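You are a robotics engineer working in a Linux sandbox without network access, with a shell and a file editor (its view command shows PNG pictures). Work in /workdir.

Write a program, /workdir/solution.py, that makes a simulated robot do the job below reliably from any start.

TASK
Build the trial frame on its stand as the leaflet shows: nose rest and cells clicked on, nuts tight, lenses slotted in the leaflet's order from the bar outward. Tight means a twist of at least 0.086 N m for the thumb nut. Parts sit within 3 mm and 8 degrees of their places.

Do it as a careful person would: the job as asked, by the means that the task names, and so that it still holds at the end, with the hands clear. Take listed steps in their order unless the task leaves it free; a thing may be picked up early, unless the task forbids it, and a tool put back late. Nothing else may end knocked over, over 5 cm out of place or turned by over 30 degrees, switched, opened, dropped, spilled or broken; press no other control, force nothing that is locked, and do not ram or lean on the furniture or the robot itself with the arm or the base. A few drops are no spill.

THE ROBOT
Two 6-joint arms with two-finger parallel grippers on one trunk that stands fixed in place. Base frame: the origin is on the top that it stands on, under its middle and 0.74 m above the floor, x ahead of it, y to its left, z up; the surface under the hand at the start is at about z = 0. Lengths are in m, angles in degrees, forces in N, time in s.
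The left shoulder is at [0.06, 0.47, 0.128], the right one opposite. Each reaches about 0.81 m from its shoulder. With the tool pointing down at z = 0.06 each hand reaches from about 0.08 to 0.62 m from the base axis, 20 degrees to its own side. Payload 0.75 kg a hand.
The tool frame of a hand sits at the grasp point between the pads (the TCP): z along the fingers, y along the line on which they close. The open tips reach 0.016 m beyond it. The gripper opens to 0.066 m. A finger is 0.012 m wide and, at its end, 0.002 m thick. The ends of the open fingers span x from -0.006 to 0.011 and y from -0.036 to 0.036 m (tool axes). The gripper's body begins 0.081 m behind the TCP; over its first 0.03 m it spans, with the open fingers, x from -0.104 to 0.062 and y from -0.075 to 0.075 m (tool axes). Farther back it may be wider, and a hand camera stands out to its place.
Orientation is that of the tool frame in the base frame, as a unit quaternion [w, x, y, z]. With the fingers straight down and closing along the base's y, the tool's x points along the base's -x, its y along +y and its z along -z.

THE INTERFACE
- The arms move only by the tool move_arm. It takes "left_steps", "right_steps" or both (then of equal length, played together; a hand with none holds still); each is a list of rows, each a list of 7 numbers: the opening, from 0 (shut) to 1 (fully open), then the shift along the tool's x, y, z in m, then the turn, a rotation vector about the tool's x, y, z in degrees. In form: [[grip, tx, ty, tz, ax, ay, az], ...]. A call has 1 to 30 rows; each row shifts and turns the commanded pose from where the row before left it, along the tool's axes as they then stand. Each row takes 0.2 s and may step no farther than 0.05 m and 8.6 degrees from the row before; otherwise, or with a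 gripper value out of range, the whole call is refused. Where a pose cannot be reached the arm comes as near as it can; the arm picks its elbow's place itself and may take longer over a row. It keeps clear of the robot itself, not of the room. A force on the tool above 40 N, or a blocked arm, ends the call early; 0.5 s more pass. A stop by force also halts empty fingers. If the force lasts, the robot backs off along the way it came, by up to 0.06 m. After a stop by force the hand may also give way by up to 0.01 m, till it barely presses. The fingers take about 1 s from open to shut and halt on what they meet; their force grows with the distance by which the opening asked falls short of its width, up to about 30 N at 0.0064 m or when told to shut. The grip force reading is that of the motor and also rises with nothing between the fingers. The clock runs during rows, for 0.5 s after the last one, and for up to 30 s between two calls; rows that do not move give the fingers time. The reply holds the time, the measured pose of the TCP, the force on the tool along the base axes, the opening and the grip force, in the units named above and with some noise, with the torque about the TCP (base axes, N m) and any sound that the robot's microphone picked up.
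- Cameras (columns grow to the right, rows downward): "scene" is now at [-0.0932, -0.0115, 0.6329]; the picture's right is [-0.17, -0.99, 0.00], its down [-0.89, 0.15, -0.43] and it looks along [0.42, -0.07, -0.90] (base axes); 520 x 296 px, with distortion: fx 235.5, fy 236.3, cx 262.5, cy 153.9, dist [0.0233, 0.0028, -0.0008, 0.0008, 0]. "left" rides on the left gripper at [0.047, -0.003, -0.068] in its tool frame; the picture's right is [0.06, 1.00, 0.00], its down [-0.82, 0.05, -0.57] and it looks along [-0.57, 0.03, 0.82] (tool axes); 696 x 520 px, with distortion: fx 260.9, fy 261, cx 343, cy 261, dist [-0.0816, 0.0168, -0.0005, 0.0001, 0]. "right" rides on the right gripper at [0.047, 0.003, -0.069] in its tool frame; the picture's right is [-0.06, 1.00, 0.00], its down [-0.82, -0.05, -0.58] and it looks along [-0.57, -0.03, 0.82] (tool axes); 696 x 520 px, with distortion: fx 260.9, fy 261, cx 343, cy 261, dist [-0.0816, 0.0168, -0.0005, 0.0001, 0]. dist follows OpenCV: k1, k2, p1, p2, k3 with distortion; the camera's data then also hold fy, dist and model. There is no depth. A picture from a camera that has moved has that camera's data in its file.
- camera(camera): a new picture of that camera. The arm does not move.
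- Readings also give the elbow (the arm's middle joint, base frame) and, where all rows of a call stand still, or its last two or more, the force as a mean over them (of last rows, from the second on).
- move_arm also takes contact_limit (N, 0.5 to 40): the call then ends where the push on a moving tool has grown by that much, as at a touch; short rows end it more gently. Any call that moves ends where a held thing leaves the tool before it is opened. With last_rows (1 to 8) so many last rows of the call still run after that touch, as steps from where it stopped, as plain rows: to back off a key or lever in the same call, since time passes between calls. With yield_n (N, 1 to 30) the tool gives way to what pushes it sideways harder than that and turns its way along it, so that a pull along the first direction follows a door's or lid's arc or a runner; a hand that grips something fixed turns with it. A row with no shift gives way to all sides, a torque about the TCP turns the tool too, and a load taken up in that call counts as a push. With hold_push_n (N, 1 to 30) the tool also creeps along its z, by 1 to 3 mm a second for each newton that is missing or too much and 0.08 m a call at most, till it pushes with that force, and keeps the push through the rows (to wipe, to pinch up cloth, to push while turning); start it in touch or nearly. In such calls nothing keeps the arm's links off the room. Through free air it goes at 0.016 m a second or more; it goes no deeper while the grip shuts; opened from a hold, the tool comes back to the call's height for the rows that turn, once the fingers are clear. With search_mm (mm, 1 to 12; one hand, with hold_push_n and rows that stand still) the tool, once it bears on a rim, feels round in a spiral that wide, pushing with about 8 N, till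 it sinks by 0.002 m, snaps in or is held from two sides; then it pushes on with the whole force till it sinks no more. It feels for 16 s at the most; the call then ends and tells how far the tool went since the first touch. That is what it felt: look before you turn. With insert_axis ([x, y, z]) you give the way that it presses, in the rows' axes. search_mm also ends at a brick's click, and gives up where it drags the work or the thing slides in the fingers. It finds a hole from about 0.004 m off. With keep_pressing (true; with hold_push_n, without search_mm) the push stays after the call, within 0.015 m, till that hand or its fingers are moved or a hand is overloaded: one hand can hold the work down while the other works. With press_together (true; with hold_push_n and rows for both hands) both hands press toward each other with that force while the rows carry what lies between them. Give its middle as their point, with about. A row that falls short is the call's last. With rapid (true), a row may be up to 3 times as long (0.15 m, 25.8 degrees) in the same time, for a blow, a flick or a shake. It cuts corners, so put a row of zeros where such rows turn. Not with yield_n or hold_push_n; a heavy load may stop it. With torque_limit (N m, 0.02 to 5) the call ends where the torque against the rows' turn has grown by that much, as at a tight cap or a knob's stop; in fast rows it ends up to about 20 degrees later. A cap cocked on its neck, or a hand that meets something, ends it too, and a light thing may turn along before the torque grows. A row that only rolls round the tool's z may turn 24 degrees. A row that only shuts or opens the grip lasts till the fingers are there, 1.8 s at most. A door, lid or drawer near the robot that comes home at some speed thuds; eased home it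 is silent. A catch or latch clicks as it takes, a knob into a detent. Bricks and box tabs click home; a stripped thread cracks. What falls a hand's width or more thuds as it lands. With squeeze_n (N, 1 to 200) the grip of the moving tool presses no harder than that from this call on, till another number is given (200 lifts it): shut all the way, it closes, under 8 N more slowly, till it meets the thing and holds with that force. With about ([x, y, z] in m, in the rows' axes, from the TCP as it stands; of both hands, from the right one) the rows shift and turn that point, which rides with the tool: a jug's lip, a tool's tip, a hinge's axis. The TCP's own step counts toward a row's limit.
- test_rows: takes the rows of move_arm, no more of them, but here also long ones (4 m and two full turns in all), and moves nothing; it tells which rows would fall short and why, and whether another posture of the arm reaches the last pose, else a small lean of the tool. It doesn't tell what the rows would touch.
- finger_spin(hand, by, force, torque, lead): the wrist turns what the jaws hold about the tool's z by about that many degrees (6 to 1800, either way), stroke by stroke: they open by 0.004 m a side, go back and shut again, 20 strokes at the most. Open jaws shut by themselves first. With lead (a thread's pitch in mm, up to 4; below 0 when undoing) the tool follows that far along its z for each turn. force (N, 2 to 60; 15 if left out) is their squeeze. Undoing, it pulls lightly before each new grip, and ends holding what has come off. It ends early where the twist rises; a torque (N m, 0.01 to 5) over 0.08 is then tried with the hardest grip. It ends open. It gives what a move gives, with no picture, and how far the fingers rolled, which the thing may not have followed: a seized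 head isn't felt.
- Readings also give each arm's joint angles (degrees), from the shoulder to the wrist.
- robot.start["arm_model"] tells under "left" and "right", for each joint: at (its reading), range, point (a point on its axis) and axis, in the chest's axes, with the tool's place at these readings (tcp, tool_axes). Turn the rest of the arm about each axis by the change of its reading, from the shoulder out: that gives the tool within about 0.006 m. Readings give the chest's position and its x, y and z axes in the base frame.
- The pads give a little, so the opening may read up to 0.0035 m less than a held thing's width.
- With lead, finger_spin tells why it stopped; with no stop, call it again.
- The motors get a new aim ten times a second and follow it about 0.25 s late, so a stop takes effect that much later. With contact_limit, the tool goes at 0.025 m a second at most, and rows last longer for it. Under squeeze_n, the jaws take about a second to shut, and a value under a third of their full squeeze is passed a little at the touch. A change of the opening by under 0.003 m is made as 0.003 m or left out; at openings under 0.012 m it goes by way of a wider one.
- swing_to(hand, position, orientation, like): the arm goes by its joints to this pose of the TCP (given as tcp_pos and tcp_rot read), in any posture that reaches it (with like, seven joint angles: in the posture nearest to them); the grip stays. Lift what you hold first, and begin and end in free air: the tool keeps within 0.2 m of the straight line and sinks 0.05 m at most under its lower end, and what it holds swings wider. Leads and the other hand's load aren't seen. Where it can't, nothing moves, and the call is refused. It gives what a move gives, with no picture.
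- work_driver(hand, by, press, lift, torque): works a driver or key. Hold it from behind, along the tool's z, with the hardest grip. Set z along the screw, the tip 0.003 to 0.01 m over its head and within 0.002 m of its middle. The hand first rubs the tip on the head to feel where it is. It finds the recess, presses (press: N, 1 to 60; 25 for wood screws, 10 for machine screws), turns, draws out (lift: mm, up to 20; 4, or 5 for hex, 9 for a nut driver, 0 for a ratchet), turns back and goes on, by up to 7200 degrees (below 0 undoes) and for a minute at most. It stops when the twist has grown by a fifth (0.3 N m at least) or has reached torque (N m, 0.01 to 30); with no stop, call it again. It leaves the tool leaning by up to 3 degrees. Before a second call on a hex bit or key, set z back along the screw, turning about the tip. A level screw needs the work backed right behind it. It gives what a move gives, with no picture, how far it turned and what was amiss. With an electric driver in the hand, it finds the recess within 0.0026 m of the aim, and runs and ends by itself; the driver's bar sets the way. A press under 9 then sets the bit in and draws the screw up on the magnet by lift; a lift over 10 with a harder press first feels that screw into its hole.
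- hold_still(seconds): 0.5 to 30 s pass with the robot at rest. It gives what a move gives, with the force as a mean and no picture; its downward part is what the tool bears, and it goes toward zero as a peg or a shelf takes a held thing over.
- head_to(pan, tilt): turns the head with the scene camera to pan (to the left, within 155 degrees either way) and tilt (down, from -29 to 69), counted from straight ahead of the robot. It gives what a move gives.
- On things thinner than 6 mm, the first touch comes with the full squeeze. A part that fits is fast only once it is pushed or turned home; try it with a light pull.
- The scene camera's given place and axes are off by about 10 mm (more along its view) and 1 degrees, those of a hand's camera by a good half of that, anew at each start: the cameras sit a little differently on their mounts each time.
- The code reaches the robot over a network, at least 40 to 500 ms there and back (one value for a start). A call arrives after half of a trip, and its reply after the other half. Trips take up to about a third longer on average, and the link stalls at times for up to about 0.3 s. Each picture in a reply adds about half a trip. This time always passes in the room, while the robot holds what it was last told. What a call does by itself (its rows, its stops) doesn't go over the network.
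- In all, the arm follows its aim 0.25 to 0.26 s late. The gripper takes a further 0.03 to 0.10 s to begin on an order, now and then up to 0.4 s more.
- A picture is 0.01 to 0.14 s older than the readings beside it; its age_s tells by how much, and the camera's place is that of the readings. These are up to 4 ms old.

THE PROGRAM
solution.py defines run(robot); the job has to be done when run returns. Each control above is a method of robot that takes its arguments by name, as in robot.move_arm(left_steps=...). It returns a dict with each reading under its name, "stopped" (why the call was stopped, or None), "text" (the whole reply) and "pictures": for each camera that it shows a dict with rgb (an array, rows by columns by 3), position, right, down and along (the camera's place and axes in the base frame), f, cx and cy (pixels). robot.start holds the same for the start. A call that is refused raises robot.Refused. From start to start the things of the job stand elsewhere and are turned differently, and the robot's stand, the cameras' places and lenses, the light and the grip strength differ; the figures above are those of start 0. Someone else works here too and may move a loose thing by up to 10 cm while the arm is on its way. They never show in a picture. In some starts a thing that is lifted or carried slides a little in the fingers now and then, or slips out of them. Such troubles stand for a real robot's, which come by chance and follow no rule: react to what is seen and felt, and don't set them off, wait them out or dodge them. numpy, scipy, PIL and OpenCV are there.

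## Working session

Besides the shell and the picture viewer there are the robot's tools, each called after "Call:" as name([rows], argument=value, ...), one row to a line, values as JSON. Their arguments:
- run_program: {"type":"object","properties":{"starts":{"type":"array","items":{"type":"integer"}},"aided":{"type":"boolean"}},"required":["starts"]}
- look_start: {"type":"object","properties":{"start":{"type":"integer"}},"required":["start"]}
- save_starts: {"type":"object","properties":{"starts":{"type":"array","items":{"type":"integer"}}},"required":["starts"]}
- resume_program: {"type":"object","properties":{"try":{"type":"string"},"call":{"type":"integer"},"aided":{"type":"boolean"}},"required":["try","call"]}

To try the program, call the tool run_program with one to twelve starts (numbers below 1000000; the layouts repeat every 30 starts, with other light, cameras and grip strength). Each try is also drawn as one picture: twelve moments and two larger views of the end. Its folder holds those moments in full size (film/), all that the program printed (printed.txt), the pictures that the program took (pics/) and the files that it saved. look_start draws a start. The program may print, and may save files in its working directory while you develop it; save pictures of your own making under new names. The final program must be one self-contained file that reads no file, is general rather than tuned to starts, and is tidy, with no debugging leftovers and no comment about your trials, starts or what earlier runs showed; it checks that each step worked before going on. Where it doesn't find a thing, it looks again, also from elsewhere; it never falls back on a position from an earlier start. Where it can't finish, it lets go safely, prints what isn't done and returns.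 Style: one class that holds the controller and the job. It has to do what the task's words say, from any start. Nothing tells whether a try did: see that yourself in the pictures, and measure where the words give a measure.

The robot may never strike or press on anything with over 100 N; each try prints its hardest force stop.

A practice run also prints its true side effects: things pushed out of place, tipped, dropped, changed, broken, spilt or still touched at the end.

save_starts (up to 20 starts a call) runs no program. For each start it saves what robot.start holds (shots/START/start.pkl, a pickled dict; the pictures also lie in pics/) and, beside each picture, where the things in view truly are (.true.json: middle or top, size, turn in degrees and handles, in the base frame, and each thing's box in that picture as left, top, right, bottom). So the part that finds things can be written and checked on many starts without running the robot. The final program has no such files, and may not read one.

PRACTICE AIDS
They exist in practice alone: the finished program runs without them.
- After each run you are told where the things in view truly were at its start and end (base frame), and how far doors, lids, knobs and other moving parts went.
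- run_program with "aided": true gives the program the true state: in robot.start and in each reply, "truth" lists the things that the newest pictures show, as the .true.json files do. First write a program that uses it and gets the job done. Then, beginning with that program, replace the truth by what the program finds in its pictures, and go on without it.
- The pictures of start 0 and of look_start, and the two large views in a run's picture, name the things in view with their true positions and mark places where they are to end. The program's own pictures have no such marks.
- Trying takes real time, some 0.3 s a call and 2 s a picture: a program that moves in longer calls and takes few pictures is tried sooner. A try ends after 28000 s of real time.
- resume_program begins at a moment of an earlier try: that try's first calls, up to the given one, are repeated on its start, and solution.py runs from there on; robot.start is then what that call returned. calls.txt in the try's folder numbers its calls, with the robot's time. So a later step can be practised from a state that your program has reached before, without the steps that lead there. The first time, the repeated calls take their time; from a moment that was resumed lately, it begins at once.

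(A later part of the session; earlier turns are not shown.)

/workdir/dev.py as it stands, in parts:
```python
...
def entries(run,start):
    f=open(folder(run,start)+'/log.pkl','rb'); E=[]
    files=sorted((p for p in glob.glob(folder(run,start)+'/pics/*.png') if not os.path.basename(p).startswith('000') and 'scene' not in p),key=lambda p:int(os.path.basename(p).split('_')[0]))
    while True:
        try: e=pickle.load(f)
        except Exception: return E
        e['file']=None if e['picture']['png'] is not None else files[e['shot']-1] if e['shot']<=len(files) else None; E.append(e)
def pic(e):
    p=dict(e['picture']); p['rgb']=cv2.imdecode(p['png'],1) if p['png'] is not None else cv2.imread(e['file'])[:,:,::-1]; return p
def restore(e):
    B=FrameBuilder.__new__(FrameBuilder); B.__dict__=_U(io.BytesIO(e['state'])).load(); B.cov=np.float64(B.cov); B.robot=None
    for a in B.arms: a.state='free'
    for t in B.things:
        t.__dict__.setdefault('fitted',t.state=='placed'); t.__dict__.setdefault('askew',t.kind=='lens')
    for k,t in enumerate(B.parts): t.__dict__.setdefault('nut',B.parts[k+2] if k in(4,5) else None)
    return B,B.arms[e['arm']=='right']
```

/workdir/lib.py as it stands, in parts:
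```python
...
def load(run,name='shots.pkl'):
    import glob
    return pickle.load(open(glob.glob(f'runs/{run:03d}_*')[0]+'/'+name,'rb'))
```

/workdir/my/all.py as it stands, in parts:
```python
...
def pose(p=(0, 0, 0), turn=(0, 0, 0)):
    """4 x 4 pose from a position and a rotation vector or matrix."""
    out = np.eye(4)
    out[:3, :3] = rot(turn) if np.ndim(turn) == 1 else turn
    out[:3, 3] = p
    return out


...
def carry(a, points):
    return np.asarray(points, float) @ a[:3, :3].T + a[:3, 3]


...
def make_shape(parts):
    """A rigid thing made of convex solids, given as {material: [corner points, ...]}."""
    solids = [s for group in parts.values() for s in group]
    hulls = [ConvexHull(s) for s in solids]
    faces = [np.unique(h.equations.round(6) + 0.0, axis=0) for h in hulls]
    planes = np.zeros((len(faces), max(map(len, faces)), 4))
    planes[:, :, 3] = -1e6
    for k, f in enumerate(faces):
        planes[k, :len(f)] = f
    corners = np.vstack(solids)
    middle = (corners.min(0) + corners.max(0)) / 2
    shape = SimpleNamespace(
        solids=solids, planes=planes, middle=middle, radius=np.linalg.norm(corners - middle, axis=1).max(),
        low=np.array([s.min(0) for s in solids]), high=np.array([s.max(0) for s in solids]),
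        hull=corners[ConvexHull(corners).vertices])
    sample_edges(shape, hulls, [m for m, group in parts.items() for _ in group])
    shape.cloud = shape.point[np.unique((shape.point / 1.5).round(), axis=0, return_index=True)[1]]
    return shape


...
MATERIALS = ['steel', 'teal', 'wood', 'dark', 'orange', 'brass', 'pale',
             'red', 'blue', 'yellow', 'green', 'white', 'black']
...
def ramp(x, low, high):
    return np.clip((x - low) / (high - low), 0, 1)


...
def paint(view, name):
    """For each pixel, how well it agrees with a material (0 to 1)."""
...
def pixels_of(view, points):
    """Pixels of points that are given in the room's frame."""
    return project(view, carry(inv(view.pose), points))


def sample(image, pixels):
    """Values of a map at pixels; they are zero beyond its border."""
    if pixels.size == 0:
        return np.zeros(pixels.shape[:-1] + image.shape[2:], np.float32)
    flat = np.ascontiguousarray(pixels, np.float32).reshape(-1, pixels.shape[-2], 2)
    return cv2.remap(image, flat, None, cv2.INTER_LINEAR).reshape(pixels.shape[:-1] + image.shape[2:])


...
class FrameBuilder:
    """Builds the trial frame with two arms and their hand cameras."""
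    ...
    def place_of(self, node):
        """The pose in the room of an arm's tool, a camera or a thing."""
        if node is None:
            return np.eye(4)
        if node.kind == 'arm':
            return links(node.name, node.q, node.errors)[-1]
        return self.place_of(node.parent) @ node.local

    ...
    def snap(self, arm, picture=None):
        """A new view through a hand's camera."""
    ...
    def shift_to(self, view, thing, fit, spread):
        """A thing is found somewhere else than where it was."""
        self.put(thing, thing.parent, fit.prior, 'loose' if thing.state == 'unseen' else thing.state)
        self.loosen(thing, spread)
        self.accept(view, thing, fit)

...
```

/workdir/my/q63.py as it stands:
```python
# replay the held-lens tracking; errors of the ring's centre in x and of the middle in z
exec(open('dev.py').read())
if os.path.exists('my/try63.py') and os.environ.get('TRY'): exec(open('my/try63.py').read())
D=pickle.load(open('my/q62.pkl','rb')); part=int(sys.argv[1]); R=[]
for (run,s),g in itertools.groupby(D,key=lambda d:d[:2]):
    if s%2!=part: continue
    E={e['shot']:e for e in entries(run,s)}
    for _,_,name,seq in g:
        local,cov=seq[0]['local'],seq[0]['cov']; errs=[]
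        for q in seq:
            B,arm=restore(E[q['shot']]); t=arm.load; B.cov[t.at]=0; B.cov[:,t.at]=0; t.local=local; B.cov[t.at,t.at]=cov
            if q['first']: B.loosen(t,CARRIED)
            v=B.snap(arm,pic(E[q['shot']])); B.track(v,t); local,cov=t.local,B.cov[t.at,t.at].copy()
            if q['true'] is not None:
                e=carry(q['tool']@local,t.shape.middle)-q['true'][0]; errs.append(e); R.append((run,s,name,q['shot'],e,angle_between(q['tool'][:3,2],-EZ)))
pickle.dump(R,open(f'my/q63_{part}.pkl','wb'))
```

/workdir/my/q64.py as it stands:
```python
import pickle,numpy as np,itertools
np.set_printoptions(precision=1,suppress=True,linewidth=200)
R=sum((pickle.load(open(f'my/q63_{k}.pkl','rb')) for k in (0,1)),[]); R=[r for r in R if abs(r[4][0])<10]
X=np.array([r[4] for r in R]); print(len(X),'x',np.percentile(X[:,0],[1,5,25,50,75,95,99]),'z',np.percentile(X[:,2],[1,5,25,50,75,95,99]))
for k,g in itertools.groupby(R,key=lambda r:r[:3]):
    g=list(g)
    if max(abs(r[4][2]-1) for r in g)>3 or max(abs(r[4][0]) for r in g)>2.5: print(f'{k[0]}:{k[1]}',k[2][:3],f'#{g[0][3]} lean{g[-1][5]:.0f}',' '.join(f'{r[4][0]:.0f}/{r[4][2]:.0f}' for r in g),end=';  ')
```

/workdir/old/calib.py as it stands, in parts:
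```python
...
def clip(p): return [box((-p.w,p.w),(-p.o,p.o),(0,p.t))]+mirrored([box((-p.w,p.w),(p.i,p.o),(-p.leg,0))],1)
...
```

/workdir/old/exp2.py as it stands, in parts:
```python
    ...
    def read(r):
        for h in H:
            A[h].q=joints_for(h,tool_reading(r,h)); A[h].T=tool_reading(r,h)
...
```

```bash
cd /workdir && cat src/j_plan.py
```

```text
    # -- Planning how to hold a part -------------------------------------------------------------

    def obstacles(self, thing, middle):
        """Points on the other things near a spot."""
        aloft = [rider for arm in self.arms for rider in self.riders(arm)]
        points = np.vstack([carry(self.place_of(other), other.shape.cloud) for other in self.things
                            if other is not thing and other.state != 'unseen' and other not in aloft])
        return points[np.linalg.norm(points - middle, axis=1) < 260]

    def headroom(self, tool, opening):
        """How far a hand stays above the bench and the plates; the palm is given 6 mm more room."""
        hull = carry(tool, hand_hull(opening))
        return (hull[:, 2] - self.floor_under(hull) - 6 * (np.arange(len(hull)) < len(PALM.hull))).min()

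    def clearance(self, points, tool, narrow, wide):
        """How far a hand stays from some points and from what is under it while it opens from narrow to wide."""
        return min(self.headroom(tool, wide) + 1.2, hand_clearance(carry(inv(tool), points), narrow, wide))

    def posture_cost(self, arm, tools, opening):
        """What it costs to have the tool at some poses, nearness to the joints' limits and to the room counted."""
        postures = [joints_for(arm.name, tool, arm.errors) for tool in tools]
        leeway = min(map(slack, postures))
        if leeway < 0 or np.abs(postures[-1] - postures[0]).max() > 70:
            return math.inf
        free = self.hand_gap(arm, postures[0], opening)
        return math.inf if free < 0 else max(0, 12 - leeway) ** 2 / 5 + max(0, 25 - free) ** 2 / 12

    def way_down(self, arm, tool, width, points, rooms, height):
        """The cost of bringing a hand straight down to a pose and how wide to open it there; None if it cannot."""
        lean = angle_between(tool[:3, 2], -EZ)
        cost = math.inf if lean > 66 else self.posture_cost(arm, [tool, lifted(tool, height)], width + rooms[-1])
        ways = []
        for room in rooms if cost < math.inf else ():
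            wide, clear = min(66, width + room), math.inf
            for z in (0, 7, 16, 30, 50):
                clear = min(clear, self.clearance(points, lifted(tool, z), width, wide))
                if clear < 0.2:
                    break
            else:
                tight = 5 * max(0, 4 - clear) + 50 * max(0, 1.4 - clear) + (rooms[0] - room) / 2
                ways.append((cost + lean ** 2 / 100 + tight, wide))
            if clear > 2.5:
                break
        return min(ways, default=None)

    def ways_to_pick(self, thing):
        """For each hold (arm, grasp) with which a part can be picked up: its cost and that step."""
        place, ways = self.place_of(thing), {}
        points, own = self.obstacles(thing, place[:3, 3]), carry(place, thing.shape.cloud)
        for arm, grasp, turn in itertools.product(self.arms, grasps_of(thing.model, thing.kind), turns_of(thing.kind)):
            tool = place @ turn @ grasp.tool
            way = abs(tool[2, 1]) < 0.72 and self.way_down(arm, tool, grasp.width, points, (24, 14, 8), 12)
            if way and all(hand_clearance(carry(inv(lifted(tool, z)), own), way[1], way[1]) > 1 for z in (5, 12, 22)):
                cost = way[0] + grasp.cost + 40 * abs(tool[2, 1]) + 40 * thing.failed.count((arm, grasp))
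                if cost < ways.get((arm, grasp), (math.inf,))[0]:
                    ways[arm, grasp] = cost, functools.partial(self.pick, arm, thing, grasp, turn, way[1])
        return ways

    def way_to_fit(self, thing, points, hold):
        """The cost of fitting a part with a hold, and that step; None if it cannot be."""
        (arm, grasp), seat, ways = hold, SEATS[thing.kind], []
        for turn, drop in itertools.product(turns_of(thing.kind), range(seat.drop + 1)):
            tool = self.goal_of(thing) @ lifted(turn, drop) @ grasp.tool
            way = self.way_down(arm, tool, grasp.width, points, (14, 6), seat.entry - drop + 12)
            if way:
                ways.append((way[0] + 8 * drop, functools.partial(self.insert, arm, thing, lifted(turn, drop), way[1])))
        return min(ways, key=lambda way: way[0], default=None)

    def stance(self, thing, spot, key, opening, turns, upright):
        """The best arm and pose, in the frame of a part's seat, to put a point of an empty hand on a spot.

        The hand points down, but for one of the turns (heading, slant, cost) and the lean that its reach calls for.
        """
        seat = self.goal_of(thing) @ pose(self.height_of(thing) * EZ)
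        at = carry(seat, spot)
        points, ways = self.obstacles(thing, at), []
        for arm, lean, (heading, slant, cost) in itertools.product(self.arms, (0, 2, 4, 7, 10, 15, 22), turns):
            axes = rot(yaw_of(seat) * EZ) @ rot(slant * EX) @ rot(heading * EZ) @ DOWN
            tool = leaning(arm.name, pose(at, axes) @ pose(-key), at, lean)
            way = self.way_down(arm, tool, max(0, opening - 10), points, (min(10, opening),), 8)
            if way:
                cost += way[0] + upright * lean + np.abs(joints_for(arm.name, tool, arm.errors) - arm.q).sum() / 30
                ways.append((cost, len(ways), arm, inv(seat) @ tool))
        if not ways:
            raise Setback(f'no hand gets at the {thing.name}')
        return min(ways)[2:]

    def meeting(self, thing, giver, taker):
        """A pose of a part in free air at which two holds can have it at once, with its cost; None if there is none."""
        left, right = (dict((giver, taker))[arm].tool[:3, 2] for arm in self.arms)
        across = unit(right - left)
        ahead = unit(np.cross(across, 0.01 * giver[1].tool[:3, 0] - left - right))
        axes = np.c_[ahead, across, np.cross(ahead, across)]
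        found = []
        for roll, pitch, yaw in itertools.product((0, -20, 20, -40, 40), (0, -30, 30, -60, 60), (0, -30, 30)):
            place = pose(MEETING, rot((0, 0, yaw)) @ rot((roll, 0, 0)) @ rot((0, pitch, 0)) @ axes.T) @ pose(-thing.shape.middle)
            cost = (abs(roll) + abs(pitch) + abs(yaw)) / 10
            for arm, grasp in giver, taker:
                tools = [place @ grasp.tool @ pose((0, 0, -back)) for back in (0, STAND_OFF)]
                low = carry(tools[0], hand_hull(66))[:, 2].min() < CEILING
                cost += math.inf if low or cost == math.inf else self.posture_cost(arm, tools, 66)
            found.append((cost, len(found), place))
            if cost < 5:
                break
        cost, _, place = min(found)
        return None if cost == math.inf else (cost, place)

    def bare_spots(self, thing, aside=0):
        """Spots with nothing near in the middle of the bench, or some way to its left, the roomiest first."""
        middle = np.array([230, aside, 0])
        points = self.obstacles(thing, middle)[::9, :2]
        offsets = level_grid(np.arange(-80, 190, 15.0), np.arange(-150, 151, 15.0), 0).reshape(-1, 3)
        spots, needed = middle + offsets, thing.shape.radius + 15
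        room = np.linalg.norm(spots[:, None, :2] - points, axis=2).min(1, initial=200)
        room[(self.floor_under(spots) > 0) | (np.linalg.norm(offsets, axis=1) > 200)] = 0
        best = np.argsort(np.abs(offsets).sum(1) / 8 - np.minimum(room, needed + 45))
        return [spots[k] for k in best if room[k] >= min(0.9 * room.max(), needed)][:40:8]

    def over_bare_spot(self, arm):
        """Take a hand, with its fingers down and its load, over a bare spot of the bench."""
        for aside in 0, 120, 240:
            for spot in self.bare_spots(arm.load, aside * SIDE[arm.name]):
                if found := self.viewpoint(arm, spot, 150, tilts=(9,)):
                    self.travel(arm, found[1])
                    return
        raise Setback(f'there is no bare spot for the {arm.load.name}')

    def ways_to_pass(self, thing):
        """A function that gives the cost of going from one hold of a part to another, and that step."""
        spots = [(spot, self.obstacles(thing, spot)) for spot in self.bare_spots(thing)]

        @functools.cache
        def on_bench(arm, grasp, rest, spot, yaw):
            place = turn_z(yaw, spots[spot][0]) @ rests_for(thing.model, thing.kind, grasp)[rest]
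            way = self.way_down(arm, place @ grasp.tool, grasp.width, spots[spot][1], (14,), 12)
            return way[0] if way else math.inf, place

        def way_to_pass(giver, taker):
            apart = 0 if giver[0] is taker[0] else hands_apart(giver[1], taker[1])
            found = apart > 1.5 and self.meeting(thing, giver, taker)
            ways = []
            if found:
                cost = PASSING + found[0] + 1.5 * (8 - apart) ** 2 + 40 * thing.failed.count(taker)
                ways.append((cost, functools.partial(self.hand_over, thing, taker[1], found[1])))
            rests = set.intersection(*(set(rests_for(thing.model, thing.kind, grasp)) for _, grasp in (giver, taker)))
            for where in itertools.product(rests, range(len(spots)), range(0, 360, 30)):
                cost, place = on_bench(*giver, *where)
                if cost < math.inf and (cost := cost + on_bench(*taker, *where)[0]) < math.inf:
                    ways.append((PASSING + 15 + cost, functools.partial(self.lay_down, giver[0], thing, place)))
                    if cost < 60:
                        break
            return min(ways, key=lambda way: way[0], default=None)

        return way_to_pass

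    def plan(self, thing):
        """The first step of the cheapest way to get a part to its place, from hold to hold; None if there is none."""
        points = self.obstacles(thing, self.goal_of(thing)[:3, 3])
        if thing.state == 'held':
            hold = thing.parent, Node(tool=inv(thing.local), width=thing.width, cost=0)
            way = self.way_to_fit(thing, points, hold)
            if way:
                return way[1]
            starts = {hold: (0, None)}
        else:
            starts = self.ways_to_pick(thing)
        holds = list(itertools.product(self.arms, grasps_of(thing.model, thing.kind)))
        ends = {hold: way[0] for hold in holds if (way := self.way_to_fit(thing, points, hold))}
        way_to_pass, queue, reached, order = self.ways_to_pass(thing), [], set(), itertools.count()
        detour = 1.5 * PASSING + min(ends.values(), default=math.inf)

        def enqueue(cost, hold, step, giver=None):
            """With a giver, the cost of passing from that hold is still to be added."""
            guess = cost + PASSING * bool(giver) + min(ends.get(hold, math.inf), detour)
            heapq.heappush(queue, (guess, next(order), cost, hold, step, giver))

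        for hold, (cost, step) in starts.items():
            enqueue(cost, hold, step)
        while queue and ends:
            _, _, cost, hold, step, giver = heapq.heappop(queue)
            if hold in reached:
                continue
            if giver:
                if way := way_to_pass(giver, hold):
                    enqueue(cost + way[0], hold, step or way[1])
            elif ends.get(hold, math.inf) <= detour:
                return step
            else:
                reached.add(hold)
                for taker in holds:
                    enqueue(cost + taker[1].cost, taker, step, hold)
        return None
```

```bash
cd /workdir && cat src/f_control.py
```

```text
class Setback(Exception):
    """A step did not go as planned."""


class FrameBuilder:
    """Builds the trial frame with two arms and their hand cameras."""

    def __init__(self, robot):
        self.robot = robot
        self.cov = np.zeros((0, 0))
        self.things, self.leaflet = [], pose((455, 0, 0))
        self.heard, self.trouble, self.touched = '', 'none', False
        self.arms = [self.add_arm(hand) for hand in SIDE]
        self.take_readings(robot.start)
        self.stand, self.parts_board, self.lens_board = self.plates = [self.add_thing(name, name) for name in PLATES]
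        self.parts = self.add_parts()

    # -- What is known: one filter over the arms' errors and the poses of all things -------------

    def add_unknowns(self, spread):
        count = len(self.cov)
        self.cov = np.pad(self.cov, (0, len(spread)))
        self.cov[count:, count:] = np.diag(np.square(spread))
        return slice(count, count + len(spread))

    def add_arm(self, hand):
        picture = self.robot.start['pictures'][hand]
        tool = tool_reading(self.robot.start, hand)
        mount = inv(tool) @ camera_reading(picture)
        arm = Node(name=hand, kind='arm', state='free', parent=None, errors=EXACT.copy(), load=None, grip=1.0,
                   at=self.add_unknowns(ERROR_SPREAD), q=joints_for(hand, tool), aim=None, sure=False,
                   way=np.zeros(6), bias=np.zeros((2, 6)), mount=mount, white=grey_level(picture['rgb']),
                   examined=False)
        arm.camera = Node(name=hand + ' camera', kind='camera', parent=arm, local=mount,
                          at=self.add_unknowns((5, 4, 7, 0.4, 0.4, 0.4)))
        return arm

    def add_thing(self, name, model, base=None, goal=None):
        thing = Node(name=name, model=model, kind='lens' if model.endswith(' lens') else model, base=base, goal=goal,
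                     shape=SHAPES[model], parent=None, local=None, at=self.add_unknowns(np.zeros(6)), state='unseen',
                     examined=False, fitted=False, done=False, askew=model.endswith(' lens'),
                     last_seen=None, blanks=[], failed=[], nut=None, run=0,
                     steps=0, misses=0, pushes=0, reviews=0, impasses=0)
        self.things.append(thing)
        return thing

    def other(self, arm):
        return self.arms[arm is self.arms[0]]

    def riders(self, node):
        """All things that go along with a node."""
        return [rider for thing in self.things if thing.parent is node for rider in (thing, *self.riders(thing))]

    def place_of(self, node):
        """The pose in the room of an arm's tool, a camera or a thing."""
        if node is None:
            return np.eye(4)
        if node.kind == 'arm':
            return links(node.name, node.q, node.errors)[-1]
        return self.place_of(node.parent) @ node.local

    def motion_of(self, node):
        """How a node moves in the room with each of the filter's unknowns."""
        out = np.zeros((6, len(self.cov)))
        while node is not None:
            out[:, node.at] = (error_jacobian(node.name, node.q, node.errors) if node.kind == 'arm'
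                               else adjoint(self.place_of(node)))
            node = node.parent
        return out

    def relative_motion(self, thing, node):
        """The same for a thing as seen from a node, along the thing's own axes."""
        return adjoint(inv(self.place_of(thing))) @ (self.motion_of(thing) - self.motion_of(node))

    def put(self, thing, parent, place, state):
        """Forget where a thing was and take it to be about there."""
        thing.parent, thing.local, thing.state = parent, inv(self.place_of(parent)) @ place, state
        self.cov[thing.at] = self.cov[:, thing.at] = 0

    def doubt(self, thing, spread, place):
        """Covariance for spreads about a thing's middle, along the tool's axes, its own or the room's."""
        axes = {'held': thing.local, 'placed': np.eye(4), 'slotted': np.eye(4)}.get(thing.state, place)
        shares = np.r_[1, 1, 1, STAUNCH.get((thing.kind, thing.state), (1, 1, 1))]
        return scatter(pose(thing.shape.middle, axes[:3, :3].T), shares * spread)

    def loosen(self, thing, spread):
        self.cov[thing.at, thing.at] += self.doubt(thing, spread, self.place_of(thing))

    def fuse(self, thing, camera, fit, floor, gate):
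        """Update the filter with a fitted pose, unless that is too far from what the filter expects."""
        wanted = inv(self.place_of(camera)) @ fit.place

        def miss():
            return twist(inv(self.place_of(thing)) @ self.place_of(camera) @ wanted)

        jacobian = self.relative_motion(thing, camera)
        spread = self.cov @ jacobian.T
        prior = jacobian @ spread + 1e-6 * np.eye(6)
        blunt = np.linalg.inv(np.eye(6) + fit.information @ floor)
        information = blunt @ fit.information
        gain = np.linalg.inv(np.eye(6) + information @ prior)
        shift = prior @ gain @ (information @ miss() + blunt @ fit.pull)
        left_over = miss() - shift
        fit.surprise = shift @ np.linalg.solve(prior, shift) + left_over @ information @ left_over
        if fit.surprise > gate:
            return False
        for _ in range(2):
            step = spread @ np.linalg.solve(prior, miss() - left_over)
            for arm in self.arms:
                arm.errors = arm.errors + step[arm.at]
            for node in [arm.camera for arm in self.arms] + self.things:
                if node.local is not None:
                    node.local = stepped(node.local, step[node.at])
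        self.cov = self.cov - spread @ gain @ information @ spread.T
        self.cov = (self.cov + self.cov.T) / 2
        return True

    def set_joints(self, arm, q):
        """Take new joint readings; the tool's own small error fades as the posture changes."""
        kept = math.exp(-np.linalg.norm(q - arm.q) / 60)
        tool = np.arange(arm.at.stop - 6, arm.at.stop)
        arm.q, arm.errors = q, np.r_[arm.errors[:-6], arm.errors[-6:] * kept]
        self.cov[tool] *= kept
        self.cov[:, tool] *= kept
        self.cov[tool, tool] += (1 - kept ** 2 + 0.002) * ERROR_SPREAD[-6:] ** 2

    def take_readings(self, reply):
        for arm in self.arms:
            self.set_joints(arm, joint_reading(reply, arm.name))
            arm.opening = reply[arm.name + '_opening'] * 1000
            arm.force, arm.torque = (np.array(reply[arm.name + key]) for key in ('_ft_force', '_torque'))
        self.heard += reply.get('text', '')
        return reply

    # -- Moving ----------------------------------------------------------------------------------

    def call(self, control, **arguments):
        try:
            return self.take_readings(getattr(self.robot, control)(**arguments))
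        except self.robot.Refused as refusal:
            raise Setback(f'{control} was refused: {refusal}') from refusal

    def lead(self, arm, q):
        """The aim that brings the joints to q."""
        return q + drag(q, arm.way) + arm.bias[(arm.way > 0) * 1, range(6)]

    def posture(self, arm, tool):
        """The joints for a pose of the tool. To reach farther, the hand leans about its fingertips or its load."""
        pivot = carry(tool @ arm.load.local, arm.load.shape.middle) if arm.load else carry(tool, BITE)
        for lean in np.arange(0, 30, 0.5):
            q = joints_for(arm.name, leaning(arm.name, tool, pivot, lean), arm.errors)
            if q[2] >= LOWEST[2] and q[4] <= HIGHEST[4]:
                break
        return np.clip(q, LOWEST, HIGHEST)

    def anchor(self, arm):
        """Set the commanded pose anew, which rows can only change but not tell."""
        aim = self.lead(arm, self.posture(arm, self.place_of(arm)))
        tool = links(arm.name, aim)[-1]
        x, y, z, w = Rotation.from_matrix(tool[:3, :3]).as_quat()
        self.call('swing_to', hand=arm.name, position=(tool[:3, 3] / 1000).tolist(), orientation=[w, x, y, z],
                  like=np.insert(aim, 2, 0).tolist())
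        arm.aim, arm.sure = aim, True

    def send(self, arm, aims, **options):
        """Play joint aims as rows; gives the reason if the arm was stopped."""
        frames = [links(arm.name, arm.aim)[-1]]
        for aim in aims:
            start, end = frames[-1], links(arm.name, aim)[-1]
            step = gap(end, start)
            count = 1 + int(max(np.linalg.norm(step[:3]) / 49, np.linalg.norm(step[3:]) / 8.5))
            frames += [between(start, end, (k + 1) / count) for k in range(count)]
        for first in range(0, len(frames) - 1, 30):
            part = frames[first:first + 31]
            rows = [[arm.grip, *(twist(inv(a) @ b) / (1000, 1000, 1000, 1, 1, 1)).tolist()]
                    for a, b in zip(part, part[1:])]
            reply = self.call('move_arm', **{arm.name + '_steps': rows}, **options)
            if reply['stopped']:
                arm.aim, arm.sure = arm.q, False
                return reply['stopped']
        arm.aim = aims[-1]
        return None

    def move(self, arm, path, pace=32.0, learn=True, **options):
        """Take the joints along a path, at most pace millimetres a row, easing in and out."""
        path = np.array([arm.q, *path])
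        tools = [links(arm.name, q)[-1] for q in path]
        steps = np.array([gap(b, a) for a, b in zip(tools, tools[1:])])
        cost = np.max([np.linalg.norm(steps[:, :3], axis=1), np.linalg.norm(steps[:, 3:], axis=1) * 4.2,
                       np.abs(np.diff(path, axis=0)).max(1) * 3], 0)
        done = np.r_[0, np.cumsum(cost + 1e-6)]
        count = int(done[-1] / pace + min(2.9, 1 + done[-1] / 8))
        speed = np.minimum(1, np.minimum(np.arange(1, count + 1) / 2, np.arange(count, 0, -1) / 4))
        marks = np.cumsum(speed) / speed.sum() * done[-1]
        aims, last, stride = [], arm.q, np.zeros(6)
        for q in np.array([np.interp(marks, done, joint) for joint in path.T]).T:
            way = np.where(np.abs(q - last) > 0.02, np.sign(q - last), arm.way)
            stride = np.where(way == arm.way, stride, 0) + np.abs(q - last)
            arm.way, last = way, q
            aims.append(self.lead(arm, q))
        stopped = self.send(arm, aims, **options)
        arm.wanted, arm.trim = path[-1], np.zeros(6)
        if learn and not stopped:
            miss = (arm.aim - self.lead(arm, arm.q)) * (stride > 0.6)
            if np.abs(miss).max() > 1.2:
                arm.sure = False
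            else:
                forward = (arm.way > 0) * 1
                arm.bias[forward, range(6)] += 0.3 * miss
                arm.bias[1 - forward, range(6)] += 0.15 * miss
        arm.offset = arm.bias[(arm.way > 0) * 1, range(6)]
        return stopped

    def inch(self, arm, tool, key, along):
        """One short stage of an approach along a direction; gives the reason if the arm was stopped.

        It makes up for what the last stage missed at a key point of the tool.
        """
        def joints(place):
            return self.posture(arm, place @ pose(-key))

        here, last, goal = (place @ pose(key) for place in (
            self.place_of(arm), links(arm.name, arm.wanted, arm.errors)[-1], tool))
        shift, turn = np.split(gap(last, here), 2)
        miss = np.r_[shift - 0.7 * along * (shift @ along), along * (turn @ along)]
        arm.trim = arm.trim + 0.5 * miss
        arm.way = np.clip((joints(nudge(here, miss + gap(goal, last))) - arm.q) / 0.08, -1, 1)
        start, end = joints(nudge(last, arm.trim)), joints(nudge(goal, arm.trim))
        arm.wanted = joints(goal)
        return self.send(arm, [q + drag(q, arm.way) + arm.offset for q in ((start + 2 * end) / 3, end)])

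    def roll(self, arm, *moves):
        """For each move (opening, angle): set the grip and then turn the hand about its own axis."""
        rows = []
        for opening, angle in moves:
            arm.grip, count = opening / 66, 1 + int(abs(angle) / 23.9)
            rows += [[arm.grip, 0, 0, 0, 0, 0, turn] for turn in [0] + [angle / count] * count]
            arm.aim = arm.aim - SIDE[arm.name] * angle * np.eye(6)[5]
        stopped = self.call('move_arm', **{arm.name + '_steps': rows})['stopped']
        if stopped:
            arm.aim, arm.sure = arm.q, False
        self.check(arm, stopped)

    def relax(self, arm):
        """Take the push off a hand, so that it stays where it is when it lets go."""
        arm.way, arm.wanted, arm.trim = arm.way / 2, arm.q, np.zeros(6)
        self.send(arm, [arm.q + drag(arm.q, arm.way) + arm.offset])

    def set_grip(self, arm, opening):
        arm.grip = min(1.0, opening / 66)
        self.send(arm, [arm.aim])

    def line_to(self, arm, *tools):
        """The joint path that takes the tool straight from pose to pose."""
        path = []
        for start, end in zip((self.place_of(arm), *tools), tools):
            count = 1 + int(np.linalg.norm(gap(end, start) * (1, 1, 1, 2, 2, 2)) / 8)
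            path += [self.posture(arm, between(start, end, (k + 1) / count)) for k in range(count)]
        return path

    def aside(self, arm, tool, points, along):
        """How far points that ride with the tool are beside their places, across a direction."""
        miss = carry(tool, points) - carry(self.place_of(arm), points)
        return miss - np.outer(miss @ along, along)
```

```bash
cd /workdir && cat > my/try63.py <<'EOF'
import copy
SP=eval(os.environ.get('SP','(1,0.1,3.5,0.1,1.5,0.1)')); LEAST=float(os.environ.get('LEAST',0.5)); REP=int(os.environ.get('REP',4)); GAIN=float(os.environ.get('GAIN',0.3)); AH=float(os.environ.get('AH',5))
def ends_of(shape):
    ends, k = copy.copy(shape), np.repeat(np.flatnonzero(np.abs(shape.tangent[:, 1]) > 0.9), REP)
    for name in 'point', 'tangent', 'n1', 'n2', 'inward', 'smooth', 'length', 'material':
        setattr(ends, name, getattr(shape, name)[k])
    ends.rank = np.zeros(len(k))
    return ends
def follow_slide(self, view, lens):
    gap_view, shape = copy.copy(view), lens.shape
    colour = MATERIALS[shape.material[0]]
    gap_view.clear = np.ones_like(view.clear)
    gap_view.paints = {colour: np.maximum(paint(view, colour), ramp(view.grey,125,85) * (1 - view.clear))}
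    lens.shape = ends_of(shape)
    near = self.fit(gap_view, lens, 20)
    fit = self.fit(gap_view, lens, 20, pose(AH*self.place_of(view.arm)[:3,2])@self.place_of(lens), SP)
    lens.shape = shape
    slide = (carry(fit.place, shape.middle)-carry(self.place_of(lens), shape.middle))
    if os.environ.get('V'): print(lens.name, round(near.support,2), round(fit.support,2), fit.count, slide)
    if fit.support > max(LEAST, near.support + GAIN) and slide[2] < -2.5:
        self.shift_to(view, lens, fit, SP)
_track=FrameBuilder.track
def track(self, view, thing):
    if thing.kind == 'lens' and thing is view.arm.load: follow_slide(self, view, thing)
    return _track(self, view, thing)
FrameBuilder.track=track
EOF
for g in "0.3 0.5" "0.15 0.35"; do set -- $g; (GAIN=$1 LEAST=$2 TRY=1 python my/q63.py 0 & GAIN=$1 LEAST=$2 TRY=1 python my/q63.py 1; wait); python my/q64.py; echo; done
```

```text
512 x [-4.2 -1.6 -0.6 -0.1  0.4  1.2  2.5] z [-1.3 -0.3  0.8  1.3  2.1  5.6  7. ]
30:62 gre #145 lean1 -1/5 -1/4 -1/4;  30:66 yel #144 lean0 -1/7 -2/7 -2/6 -2/7;  30:66 blu #152 lean0 0/5 1/5 1/5;  30:66 whi #167 lean1 -1/6 -1/6 -2/6 -2/6;  35:100 yel #139 lean0 1/2 1/7 1/6 2/6;  35:100 whi #171 lean2 1/2 0/5 -0/6 -0/5 -1/5 -1/6 -0/5;  35:118 bla #129 lean1 -1/6 -1/7 -2/7;  35:118 yel #136 lean46 5/7 4/7 3/8 4/7 0/1 1/1 0/1;  35:118 whi #181 lean16 1/5 -0/3 0/3 -0/4;  35:82 gre #156 lean1 1/6 0/6 0/5 1/5;  35:84 red #122 lean3 1/2 0/1 -0/-0 0/-2;  35:90 whi #166 lean3 -1/3 -2/3 -1/4;  30:61 bla #167 lean1 1/4 1/4 -0/4;  30:61 gre #188 lean1 1/5 2/3 2/2 1/2;  30:69 red #171 lean1 -0/5 -0/5 -0/4 0/4 0/5 -1/4 -1/4 0/4 -1/4 -1/4;  30:79 red #158 lean1 -0/7 -0/-0 -0/-1;  30:89 gre #138 lean1 -1/6 -1/5 -1/6;  35:103 blu #202 lean27 -4/1 -4/1 -4/2 -5/2;  35:103 whi #218 lean62 -1/1 -1/0 -1/1 -2/-0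 -4/-1 -3/-1 -5/-1 -4/-2 -4/-0;  35:119 red #115 lean1 1/7 1/6 1/7;  35:77 bla #153 lean5 3/1 2/-0 3/-1;  35:77 yel #160 lean3 -1/1 -0/1 -0/1 -4/1 -3/-0 -3/-1 -2/-1;  35:81 whi #182 lean30 -1/4 -1/4 -1/4;  
512 x [-4.3 -1.6 -0.6 -0.1  0.5  1.2  1.9] z [-3.2 -1.5  0.5  1.2  1.8  4.1  6.5]
30:62 gre #145 lean1 -1/5 -1/4 -1/4;  30:66 yel #144 lean0 -1/7 -2/7 -2/6 -2/7;  30:66 whi #167 lean1 -1/6 -1/6 -2/6 -2/6;  30:88 yel #247 lean15 -0/1 -0/2 -0/-3;  35:100 bla #131 lean4 0/1 1/1 1/0 2/-5;  35:100 whi #171 lean2 1/2 0/5 -0/6 -0/5 1/-0 0/1 1/1;  35:118 bla #129 lean1 -1/6 -1/7 -2/7;  35:118 yel #136 lean46 5/7 1/2 0/2 0/2 0/1 1/1 0/1;  35:118 whi #181 lean16 1/5 -0/3 0/3 -3/1;  35:82 gre #156 lean1 1/6 1/1 1/1 1/0;  35:84 red #122 lean3 1/2 1/-3 1/-3 1/-4;  35:84 blu #146 lean3 1/1 -0/-2 -0/-1;  35:90 whi #166 lean3 -1/3 -2/3 -1/4;  30:61 red #160 lean1 0/2 1/-3 1/-3;  30:61 bla #167 lean1 1/4 1/4 -0/4;  30:61 gre #188 lean1 1/5 2/3 2/2 1/2;  30:69 red #171 lean1 1/-2 1/-1 0/-1 1/-1 1/0 0/0 -0/0 1/1 -0/1 -0/1;  30:89 gre #138 lean1 -1/6 -1/5 -1/6;  35:103 bla #172 lean17 -0/1 2/-3 2/-3 2/-3;  35:103 blu #202 lean27 -4/1 -4/1 -4/2 -5/2;  35:103 whi #218 lean62 -1/1 -1/0 -1/1 -2/-0 -4/-1 -3/-1 -5/-1 -4/-2 -8/-3;  35:119 bla #122 lean2 -1/2 -0/-2 -1/-3 -1/-2;  35:77 bla #153 lean5 3/1 2/-0 3/-1;  35:77 yel #160 lean3 -1/1 -0/1 -1/-3 -4/-2 -3/-3 -3/-3 -3/-4;  35:81 whi #182 lean30 -1/4 -1/4 -1/4;  
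```

```bash
cd /workdir && cat > my/q65.py <<'EOF'
# profiles along the finger gap past the lens's upper end, with the true slide
exec(open('dev.py').read())
D=pickle.load(open('my/q62.pkl','rb')); part=int(sys.argv[1]); R=[]
S=np.arange(-8,14.1,0.5); Y=np.arange(-2,2.1,0.5)
for (run,s),g in itertools.groupby(D,key=lambda d:d[:2]):
    if s%2!=part: continue
    E={e['shot']:e for e in entries(run,s)}
    for _,_,name,seq in g:
        local=seq[0]['local']
        for q in seq:
            B,arm=restore(E[q['shot']]); t=arm.load; v=B.snap(arm,pic(E[q['shot']])); T=B.place_of(arm)
            hull=carry(local,t.shape.hull)*(1,0,1); px=pixels_of(v,carry(T,hull)); out=[]
            for k in px[:,1].argmax(),px[:,1].argmin():
                pts=hull[k]+np.stack(np.broadcast_arrays(0,Y[:,None],S[None]),-1); p=pixels_of(v,carry(T,pts))
                out.append((sample(v.grey,p),sample(paint(v,name.split()[0]),p),hull[k]))
            e=None if q['true'] is None else carry(q['tool']@local,t.shape.middle)-q['true'][0]
            R.append(dict(run=run,s=s,name=name,shot=q['shot'],e=e,out=out,tool=q['tool'],first=q is seq[0]))
pickle.dump(R,open(f'my/q65_{part}.pkl','wb'))
EOF
(python my/q65.py 0 & python my/q65.py 1; wait)
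cat > my/q66.py <<'EOF'
import pickle,numpy as np,cv2
R=sum((pickle.load(open(f'my/q65_{k}.pkl','rb')) for k in (0,1)),[]); S=np.arange(-8,14.1,0.5)
R=[r for r in R if r['e'] is not None and abs(r['e'][0])<10]
for r in R: r['true']=-(r['e']-(0,0,1.3))@r['tool'][:3,2]
R.sort(key=lambda r:r['true']); cols=[]
for r in R:
    g,p,_=r['out'][0]; c=np.repeat(np.clip(g.max(0),0,255)[:,None],3,1); k=int(np.clip((r['true']+8)*2,0,len(S)-1)); c[k]=(0,0,255); cols.append(c)
im=np.uint8(np.stack(cols,1)); cv2.imwrite('my/a.png',cv2.resize(im,None,fx=3,fy=9,interpolation=0))
EOF
python my/q66.py
```

```text
(no output)
```

View /workdir/my/a.png

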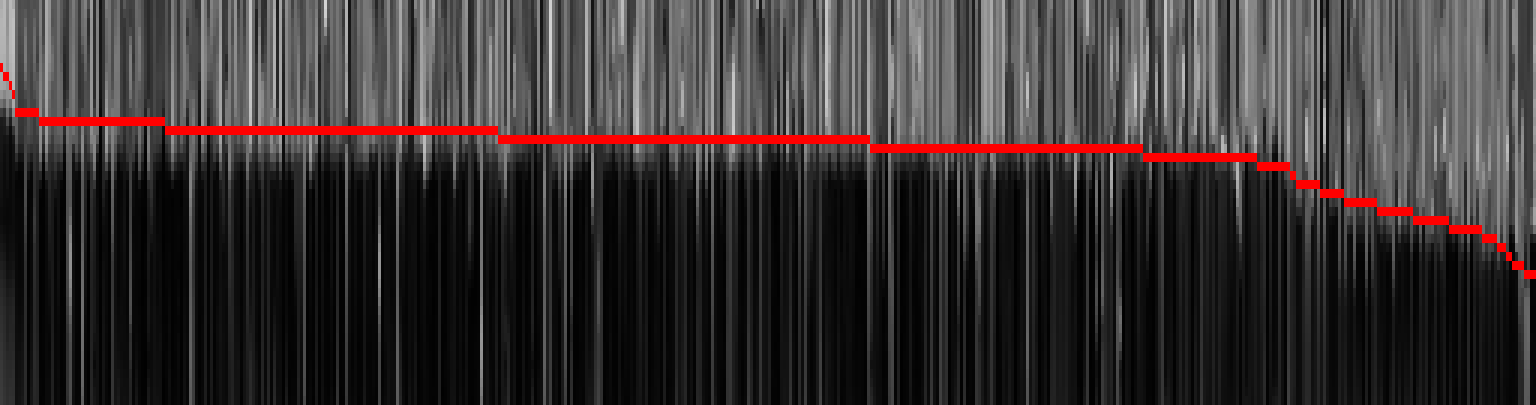

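```bash
cd /workdir && cat > my/q67.py <<'EOF'
import pickle,numpy as np,cv2
np.set_printoptions(precision=1,suppress=True,linewidth=200)
R=sum((pickle.load(open(f'my/q65_{k}.pkl','rb')) for k in (0,1)),[]); S=np.arange(-8,14.1,0.5)
R=[r for r in R if r['e'] is not None and abs(r['e'][0])<10]
for r in R: r['true']=-(r['e']-(0,0,1.3))@r['tool'][:3,2]
T=np.array([r['true'] for r in R])
for colour in 0,1:
  for w in 3,4,6:
    M=[];C=[]
    for r in R:
        g,p,_=r['out'][0]
        if colour and r['name'][:3] not in('bla','whi'): g=g*(1-p)
        l=np.log(g.max(0)+40); ker=np.r_[-np.ones(w),0,np.ones(w)]/w; d=np.convolve(l,ker,'valid'); k=d.argmax(); M.append(S[w+k]); C.append(d[k])
    M=np.array(M);C=np.array(C); ok=C>0.3; e=(M-T)[ok]
    print(colour,w,ok.mean().round(2),np.percentile(e,[0,1,5,25,50,75,95,99,100]),'slid',np.percentile((M-T)[ok&(T>2.5)],[0,5,50,95,100]),ok[T>2.5].mean().round(2), 'M unslid',np.percentile(M[ok&(T<1.5)],[1,5,50,95,99,100]))
    if colour and w==4:
        for r,m,c in zip(R,M,C):
            if c>0.3 and abs(m-r['true']-1)>2.4: print('   ',r['run'],r['s'],r['name'],r['shot'],m,round(c,2),round(r['true'],1),r['e'],round(np.degrees(np.arccos(-r['tool'][2,2]))))
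EOF
python my/q67.py
```

```text
0 3 0.92 [-6.8 -5.  -2.4  0.3  1.   1.5  3.7  7.5 10.6] slid [-6.8 -2.8  0.6  4.1  4.5] 0.93 M unslid [-5.5 -2.   0.5  3.5  9.  11. ]
0 4 0.94 [-6.8 -4.8 -2.2  0.3  0.9  1.5  3.7  8.7 10.6] slid [-6.8 -2.8  0.6  4.   4.5] 0.94 M unslid [-5.5 -2.   0.5  3.5  9.  11. ]
0 6 0.96 [-6.3 -3.7 -2.   0.3  0.9  1.5  3.9  8.7 10.6] slid [-6.3 -2.4  0.5  4.   4.5] 0.94 M unslid [-3.5 -2.   0.5  4.   9.  11. ]
1 3 0.95 [-6.8 -4.2 -1.9  0.3  1.   1.6  3.7  6.3 11.1] slid [-6.8 -2.8  0.5  4.1  4.5] 0.93 M unslid [-4.  -2.   1.   3.5  7.3 11.5]
1 4 0.96 [-6.8 -4.  -1.9  0.4  1.   1.6  3.8  8.7 11.1] slid [-6.8 -2.8  0.6  4.1  4.9] 0.96 M unslid [-3.9 -2.   1.   3.6  8.8 11.5]
    30 62 yellow lens 131 -2.5 0.71 -0.1 [-0.  -0.5  1.2] 0
    30 62 green lens 147 -3.5 0.74 3.3 [-0.8  0.3  4.6] 1
    30 62 white lens 154 4.0 0.87 -0.4 [-0.7 -1.2  0.7] 14
    30 62 white lens 155 4.0 0.92 0.3 [-0.6 -0.5  1.4] 14
    30 64 green lens 155 5.0 0.44 0.9 [0.1 0.  2.2] 16
    30 66 blue lens 154 2.0 0.85 3.7 [0.7 0.3 5. ] 0
    30 86 yellow lens 143 -3.0 0.6 -0.1 [-1.1 -0.6  1.2] 3
    30 86 yellow lens 144 -2.5 0.63 -1.0 [-1.4 -0.1  0.4] 2
    30 88 red lens 232 9.0 0.39 -0.6 [ 0.5 -0.7  0.3] 29
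    30 88 black lens 239 4.5 0.43 -0.3 [-0.4  1.1  1.1] 15
    30 88 black lens 240 4.5 0.36 -0.9 [0.2 0.2 0.3] 15
    30 88 black lens 241 3.0 0.33 -1.1 [-0.1 -0.1  0.1] 15
    30 88 black lens 242 4.5 0.42 -1.0 [0.3 0.  0.2] 14
    30 88 yellow lens 247 5.5 0.59 0.1 [ 0.  -1.1  1.5] 20
    30 88 yellow lens 248 6.0 0.5 0.1 [-0.3 -1.2  1.5] 16
    30 88 yellow lens 249 5.0 0.76 -0.3 [ 0.4 -1.2  0.9] 15
    30 88 blue lens 254 4.5 0.68 0.6 [ 2.5 -0.1  1.2] 15
    30 88 blue lens 255 3.5 0.65 0.1 [1.9 0.1 0.9] 15
    30 88 blue lens 256 3.5 0.85 -0.1 [ 2.6 -0.   0.5] 15
    30 88 green lens 261 7.5 0.69 -1.3 [-0.8  0.6  0.2] 30
    30 88 green lens 263 -3.0 0.54 -1.6 [-0.6  0.2 -0.2] 30
    35 100 red lens 126 2.0 0.75 -1.4 [-0.4  0.3 -0.1] 2
    35 100 black lens 133 -3.5 0.44 -0.9 [1.5 0.2 0.5] 4
    35 100 white lens 171 4.5 0.64 0.2 [1.6 0.  1.5] 2
    35 100 white lens 172 7.5 0.55 3.4 [ 1.1 -0.1  4.6] 3
    35 100 white lens 173 7.0 0.46 3.4 [ 0.8 -0.2  4.7] 3
    35 100 white lens 174 7.5 0.49 3.0 [ 1.2 -0.3  4.2] 3
    35 100 white lens 175 7.5 0.6 3.2 [ 0.9 -0.5  4.5] 1
    35 100 white lens 176 7.5 0.54 3.6 [0.7 0.5 4.9] 1
    35 100 white lens 177 7.0 0.43 3.0 [ 1.1 -0.3  4.2] 2
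    35 118 yellow lens 136 12.0 0.34 7.1 [ 4.6 -0.3  6.8] 31
    35 118 yellow lens 151 -3.5 0.77 0.4 [ 0.6 -0.3  1.2] 45
    35 118 yellow lens 152 -2.0 0.72 0.0 [0.4 0.2 0.9] 46
    35 80 yellow lens 156 -5.5 0.37 0.6 [-0.4 -0.2  1.9] 2
    35 80 white lens 178 -5.5 0.97 0.3 [-0.2  0.4  1.6] 1
    35 82 yellow lens 144 0.0 0.64 2.6 [-0.   0.1  3.9] 2
    35 82 green lens 158 0.5 0.8 4.4 [0.1 0.1 5.7] 1
    35 82 green lens 159 1.5 0.75 4.3 [0.2 0.4 5.6] 1
    35 84 red lens 124 -2.0 0.7 0.5 [-0.8 -0.5  1.8] 1
    30 79 red lens 160 2.0 0.73 4.8 [-1.1  0.1  6.1] 1
    30 85 black lens 121 -4.0 0.46 -0.1 [0.3 0.4 1.2] 3
    30 85 white lens 151 -3.0 0.41 -0.6 [0.  0.1 0.7] 1
    30 87 red lens 128 11.5 0.9 0.4 [ 0.6 -0.7  1.4] 32
    30 87 red lens 129 4.0 1.11 0.3 [ 0.9 -0.6  1.2] 30
    30 87 red lens 130 3.0 1.14 -0.5 [ 0.6 -0.9  0.4] 30
    30 87 yellow lens 143 9.0 0.55 0.4 [0.1 0.9 1.6] 32
    30 87 yellow lens 144 6.0 1.17 0.1 [-0.5  0.7  1.7] 30
    30 87 yellow lens 145 4.0 0.88 0.1 [0.1 0.  1.4] 30
    30 89 green lens 140 1.0 0.59 4.7 [-0.6  0.1  6. ] 1
    30 89 white lens 147 -2.0 0.85 1.0 [-1.5  0.   2.3] 3
    35 103 red lens 166 10.5 0.58 -0.4 [-0.1  0.5  0.8] 44
    35 103 red lens 167 10.0 0.59 -1.1 [-0.3  0.1  0.1] 44
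    35 103 black lens 173 -6.0 0.74 -0.7 [-0.4 -0.3  0.5] 16
    35 103 blue lens 202 -0.5 0.88 1.2 [-4.  -0.2  0.3] 30
    35 103 blue lens 204 -0.5 1.17 1.2 [-3.5 -0.1  0.9] 27
    35 103 blue lens 205 -0.5 1.2 0.9 [-3.8 -0.7  0.4] 27
    35 77 black lens 153 -6.0 0.52 -0.1 [1.8 0.7 1.2] 5
    35 81 blue lens 151 -2.0 1.16 -0.2 [-0.2  0.5  1.1] 16
    35 81 blue lens 152 -1.5 0.77 0.0 [ 0.1 -0.1  1.3] 16
    35 95 green lens 145 5.0 1.41 7.2 [2.1 1.  8.1] 17
    35 95 green lens 146 4.5 0.85 6.7 [1.9 0.3 7.7] 17
    35 95 green lens 147 5.0 1.04 7.1 [ 2.1 -1.3  8.1] 18
    35 95 green lens 148 4.5 0.69 6.4 [ 2.1 -2.7  7.3] 18
    35 97 red lens 121 -2.0 0.76 0.7 [-0.8  0.1  2. ] 2
    35 97 yellow lens 135 -2.0 0.68 0.6 [0.1 0.  1.9] 3
1 6 0.97 [-6.3 -3.7 -1.7  0.4  1.   1.6  3.7  8.2 11.1] slid [-6.3 -2.3  0.5  4.   4.5] 0.96 M unslid [-3.5 -1.5  1.   4.   8.4 11. ]
```

```bash
cd /workdir && cat > my/q68.py <<'EOF'
import pickle,numpy as np,cv2,itertools
np.set_printoptions(precision=1,suppress=True,linewidth=200)
R=sum((pickle.load(open(f'my/q65_{k}.pkl','rb')) for k in (0,1)),[]); S=np.arange(-8,14.1,0.5); w=4
for r in R:
    g,p,_=r['out'][0]
    if r['name'][:3] not in('bla','whi'): g=g*(1-p)
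    l=np.log(g.max(0)+40); d=np.convolve(l,np.r_[-np.ones(w),0,np.ones(w)]/w,'valid'); k=d.argmax(); r['m'],r['c']=S[w+k],d[k]
    r['true']=np.nan if r['e'] is None else -(r['e']-(0,0,1.3))@r['tool'][:3,2]
G=[]
for r in R:
    if r['first']: G.append([])
    G[-1].append(r)
for g in G:
    if max(r['m'] for r in g if r['c']>.3 or r is g[0])>3 or np.nanmax([r['true'] for r in g]+[0])>2.5:
        r=g[-1]; print(r['run'],r['s'],r['name'][:3],g[0]['shot'],'lean',round(np.degrees(np.arccos(-r['tool'][2,2]))),'end',g[0]['out'][0][2][[0,2]],' '.join(f"{r['m']:.0f}({r['c']*10:.0f})/{r['true']:.0f}" for r in g[:6]))
EOF
python my/q68.py
```

```text
30 62 gre 144 lean 1 end [-3.4  8.5] 1(10)/nan 5(9)/4 4(7)/3 -4(7)/3
30 62 whi 151 lean 14 end [-22.3  41.4] 4(5)/nan 4(8)/0 4(9)/1 4(9)/-0 4(9)/0
30 64 gre 154 lean 16 end [-22.7  39.1] 5(8)/nan 5(4)/1 2(4)/0 2(10)/-0
30 66 yel 143 lean 0 end [-4.1  9.1] 2(12)/nan 6(10)/5 6(7)/5 6(7)/4 6(8)/5
30 66 blu 151 lean 0 end [-3.3  9.5] 0(11)/nan 4(10)/4 4(11)/4 2(8)/4
30 66 whi 166 lean 1 end [-3.6  8.8] 0(7)/nan 6(7)/5 6(6)/4 6(5)/4 6(5)/4
30 88 red 231 lean 30 end [-31.   34.4] 12(1)/nan 9(4)/-1 2(4)/-1 0(5)/-0
30 88 bla 238 lean 14 end [-24.7  40.4] 6(6)/nan 4(4)/-0 4(4)/-1 3(3)/-1 4(4)/-1
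30 88 yel 246 lean 15 end [-22.3  39.8] 2(8)/nan 6(6)/0 6(5)/0 5(8)/-0
30 88 blu 253 lean 15 end [-22.9  39.9] 8(8)/nan 4(7)/1 4(7)/0 4(8)/-0
30 88 gre 260 lean 30 end [-32.1  35.1] 8(1)/nan 8(7)/-1 2(7)/-1 -3(5)/-2 -3(6)/-2
35 100 yel 138 lean 0 end [-2.4  9.2] 0(9)/nan 0(9)/1 5(8)/6 5(7)/5 5(8)/5
35 100 whi 170 lean 2 end [-1.3  8.9] 4(5)/nan 4(6)/0 8(6)/3 7(5)/3 8(5)/3 8(6)/3
35 118 bla 128 lean 1 end [-2.9  8.9] -0(9)/nan 4(12)/5 4(10)/4 4(9)/5
35 118 yel 135 lean 32 end [-29.7  31.7] 12(8)/nan 12(3)/7 9(5)/7 10(5)/7 10(3)/7
35 118 yel 149 lean 46 end [-36.9  25.8] 12(2)/nan 2(6)/0 -4(8)/0 -2(7)/0
35 118 whi 180 lean 16 end [-3.8  8.1] 0(7)/nan 2(7)/3 2(6)/2 2(3)/2 2(3)/2
35 80 blu 160 lean 1 end [-2.   7.3] 1(11)/nan 1(12)/0 4(9)/3 3(13)/3 4(8)/3
35 82 yel 140 lean 2 end [-5.1  9.1] 1(6)/nan 4(4)/2 4(3)/2 1(6)/2 0(6)/3
35 82 gre 155 lean 1 end [-4.2  8.8] 1(9)/nan 4(11)/5 4(10)/5 0(8)/4 2(7)/4
35 84 gre 152 lean 6 end [-3.5  9.1] 4(9)/nan 12(5)/1 12(5)/0 12(6)/0 12(5)/0 12(1)/-0
30 61 bla 166 lean 1 end [-0.5  9.8] 4(10)/nan 4(8)/4 4(9)/3 4(9)/3
30 61 gre 187 lean 1 end [-3.6  9. ] 1(13)/nan 4(11)/4 4(11)/2 4(10)/2 4(10)/2
30 69 red 170 lean 1 end [-3.6  9.3] 0(10)/nan 5(12)/4 4(10)/4 4(6)/3 4(6)/4 4(10)/5
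30 79 red 157 lean 1 end [-3.7  8.9] 1(13)/nan 6(9)/6 6(12)/6 2(7)/5
30 87 red 127 lean 30 end [-29.1  32.4] 10(6)/nan 12(9)/0 4(11)/0 3(11)/-0
30 87 yel 142 lean 30 end [-30.1  31.8] 10(8)/nan 9(5)/0 6(12)/0 4(9)/0 2(12)/-0
30 89 gre 137 lean 1 end [-3.4  8.7] 0(12)/nan 4(11)/5 4(7)/4 1(6)/5
35 103 red 164 lean 44 end [-36.5  25.3] 12(2)/nan 1(5)/-1 10(6)/-0 10(6)/-1
35 103 gre 209 lean 31 end [-31.5  35.9] 4(1)/nan 0(6)/-1 2(9)/-1 2(4)/-1 1(7)/-1
35 119 red 114 lean 1 end [-2.9  9.5] -0(12)/nan 5(11)/5 6(10)/4 6(9)/4
35 81 whi 181 lean 30 end [-30.8  31.9] -4(0)/nan -6(0)/3 12(0)/3 -2(0)/3
35 95 blu 137 lean 1 end [-3.2  8.5] 0(14)/nan 6(14)/7 6(12)/6 6(10)/5
35 95 gre 144 lean 18 end [-1.5  6.8] 0(9)/nan 5(14)/7 4(9)/7 5(10)/7 4(7)/6
```

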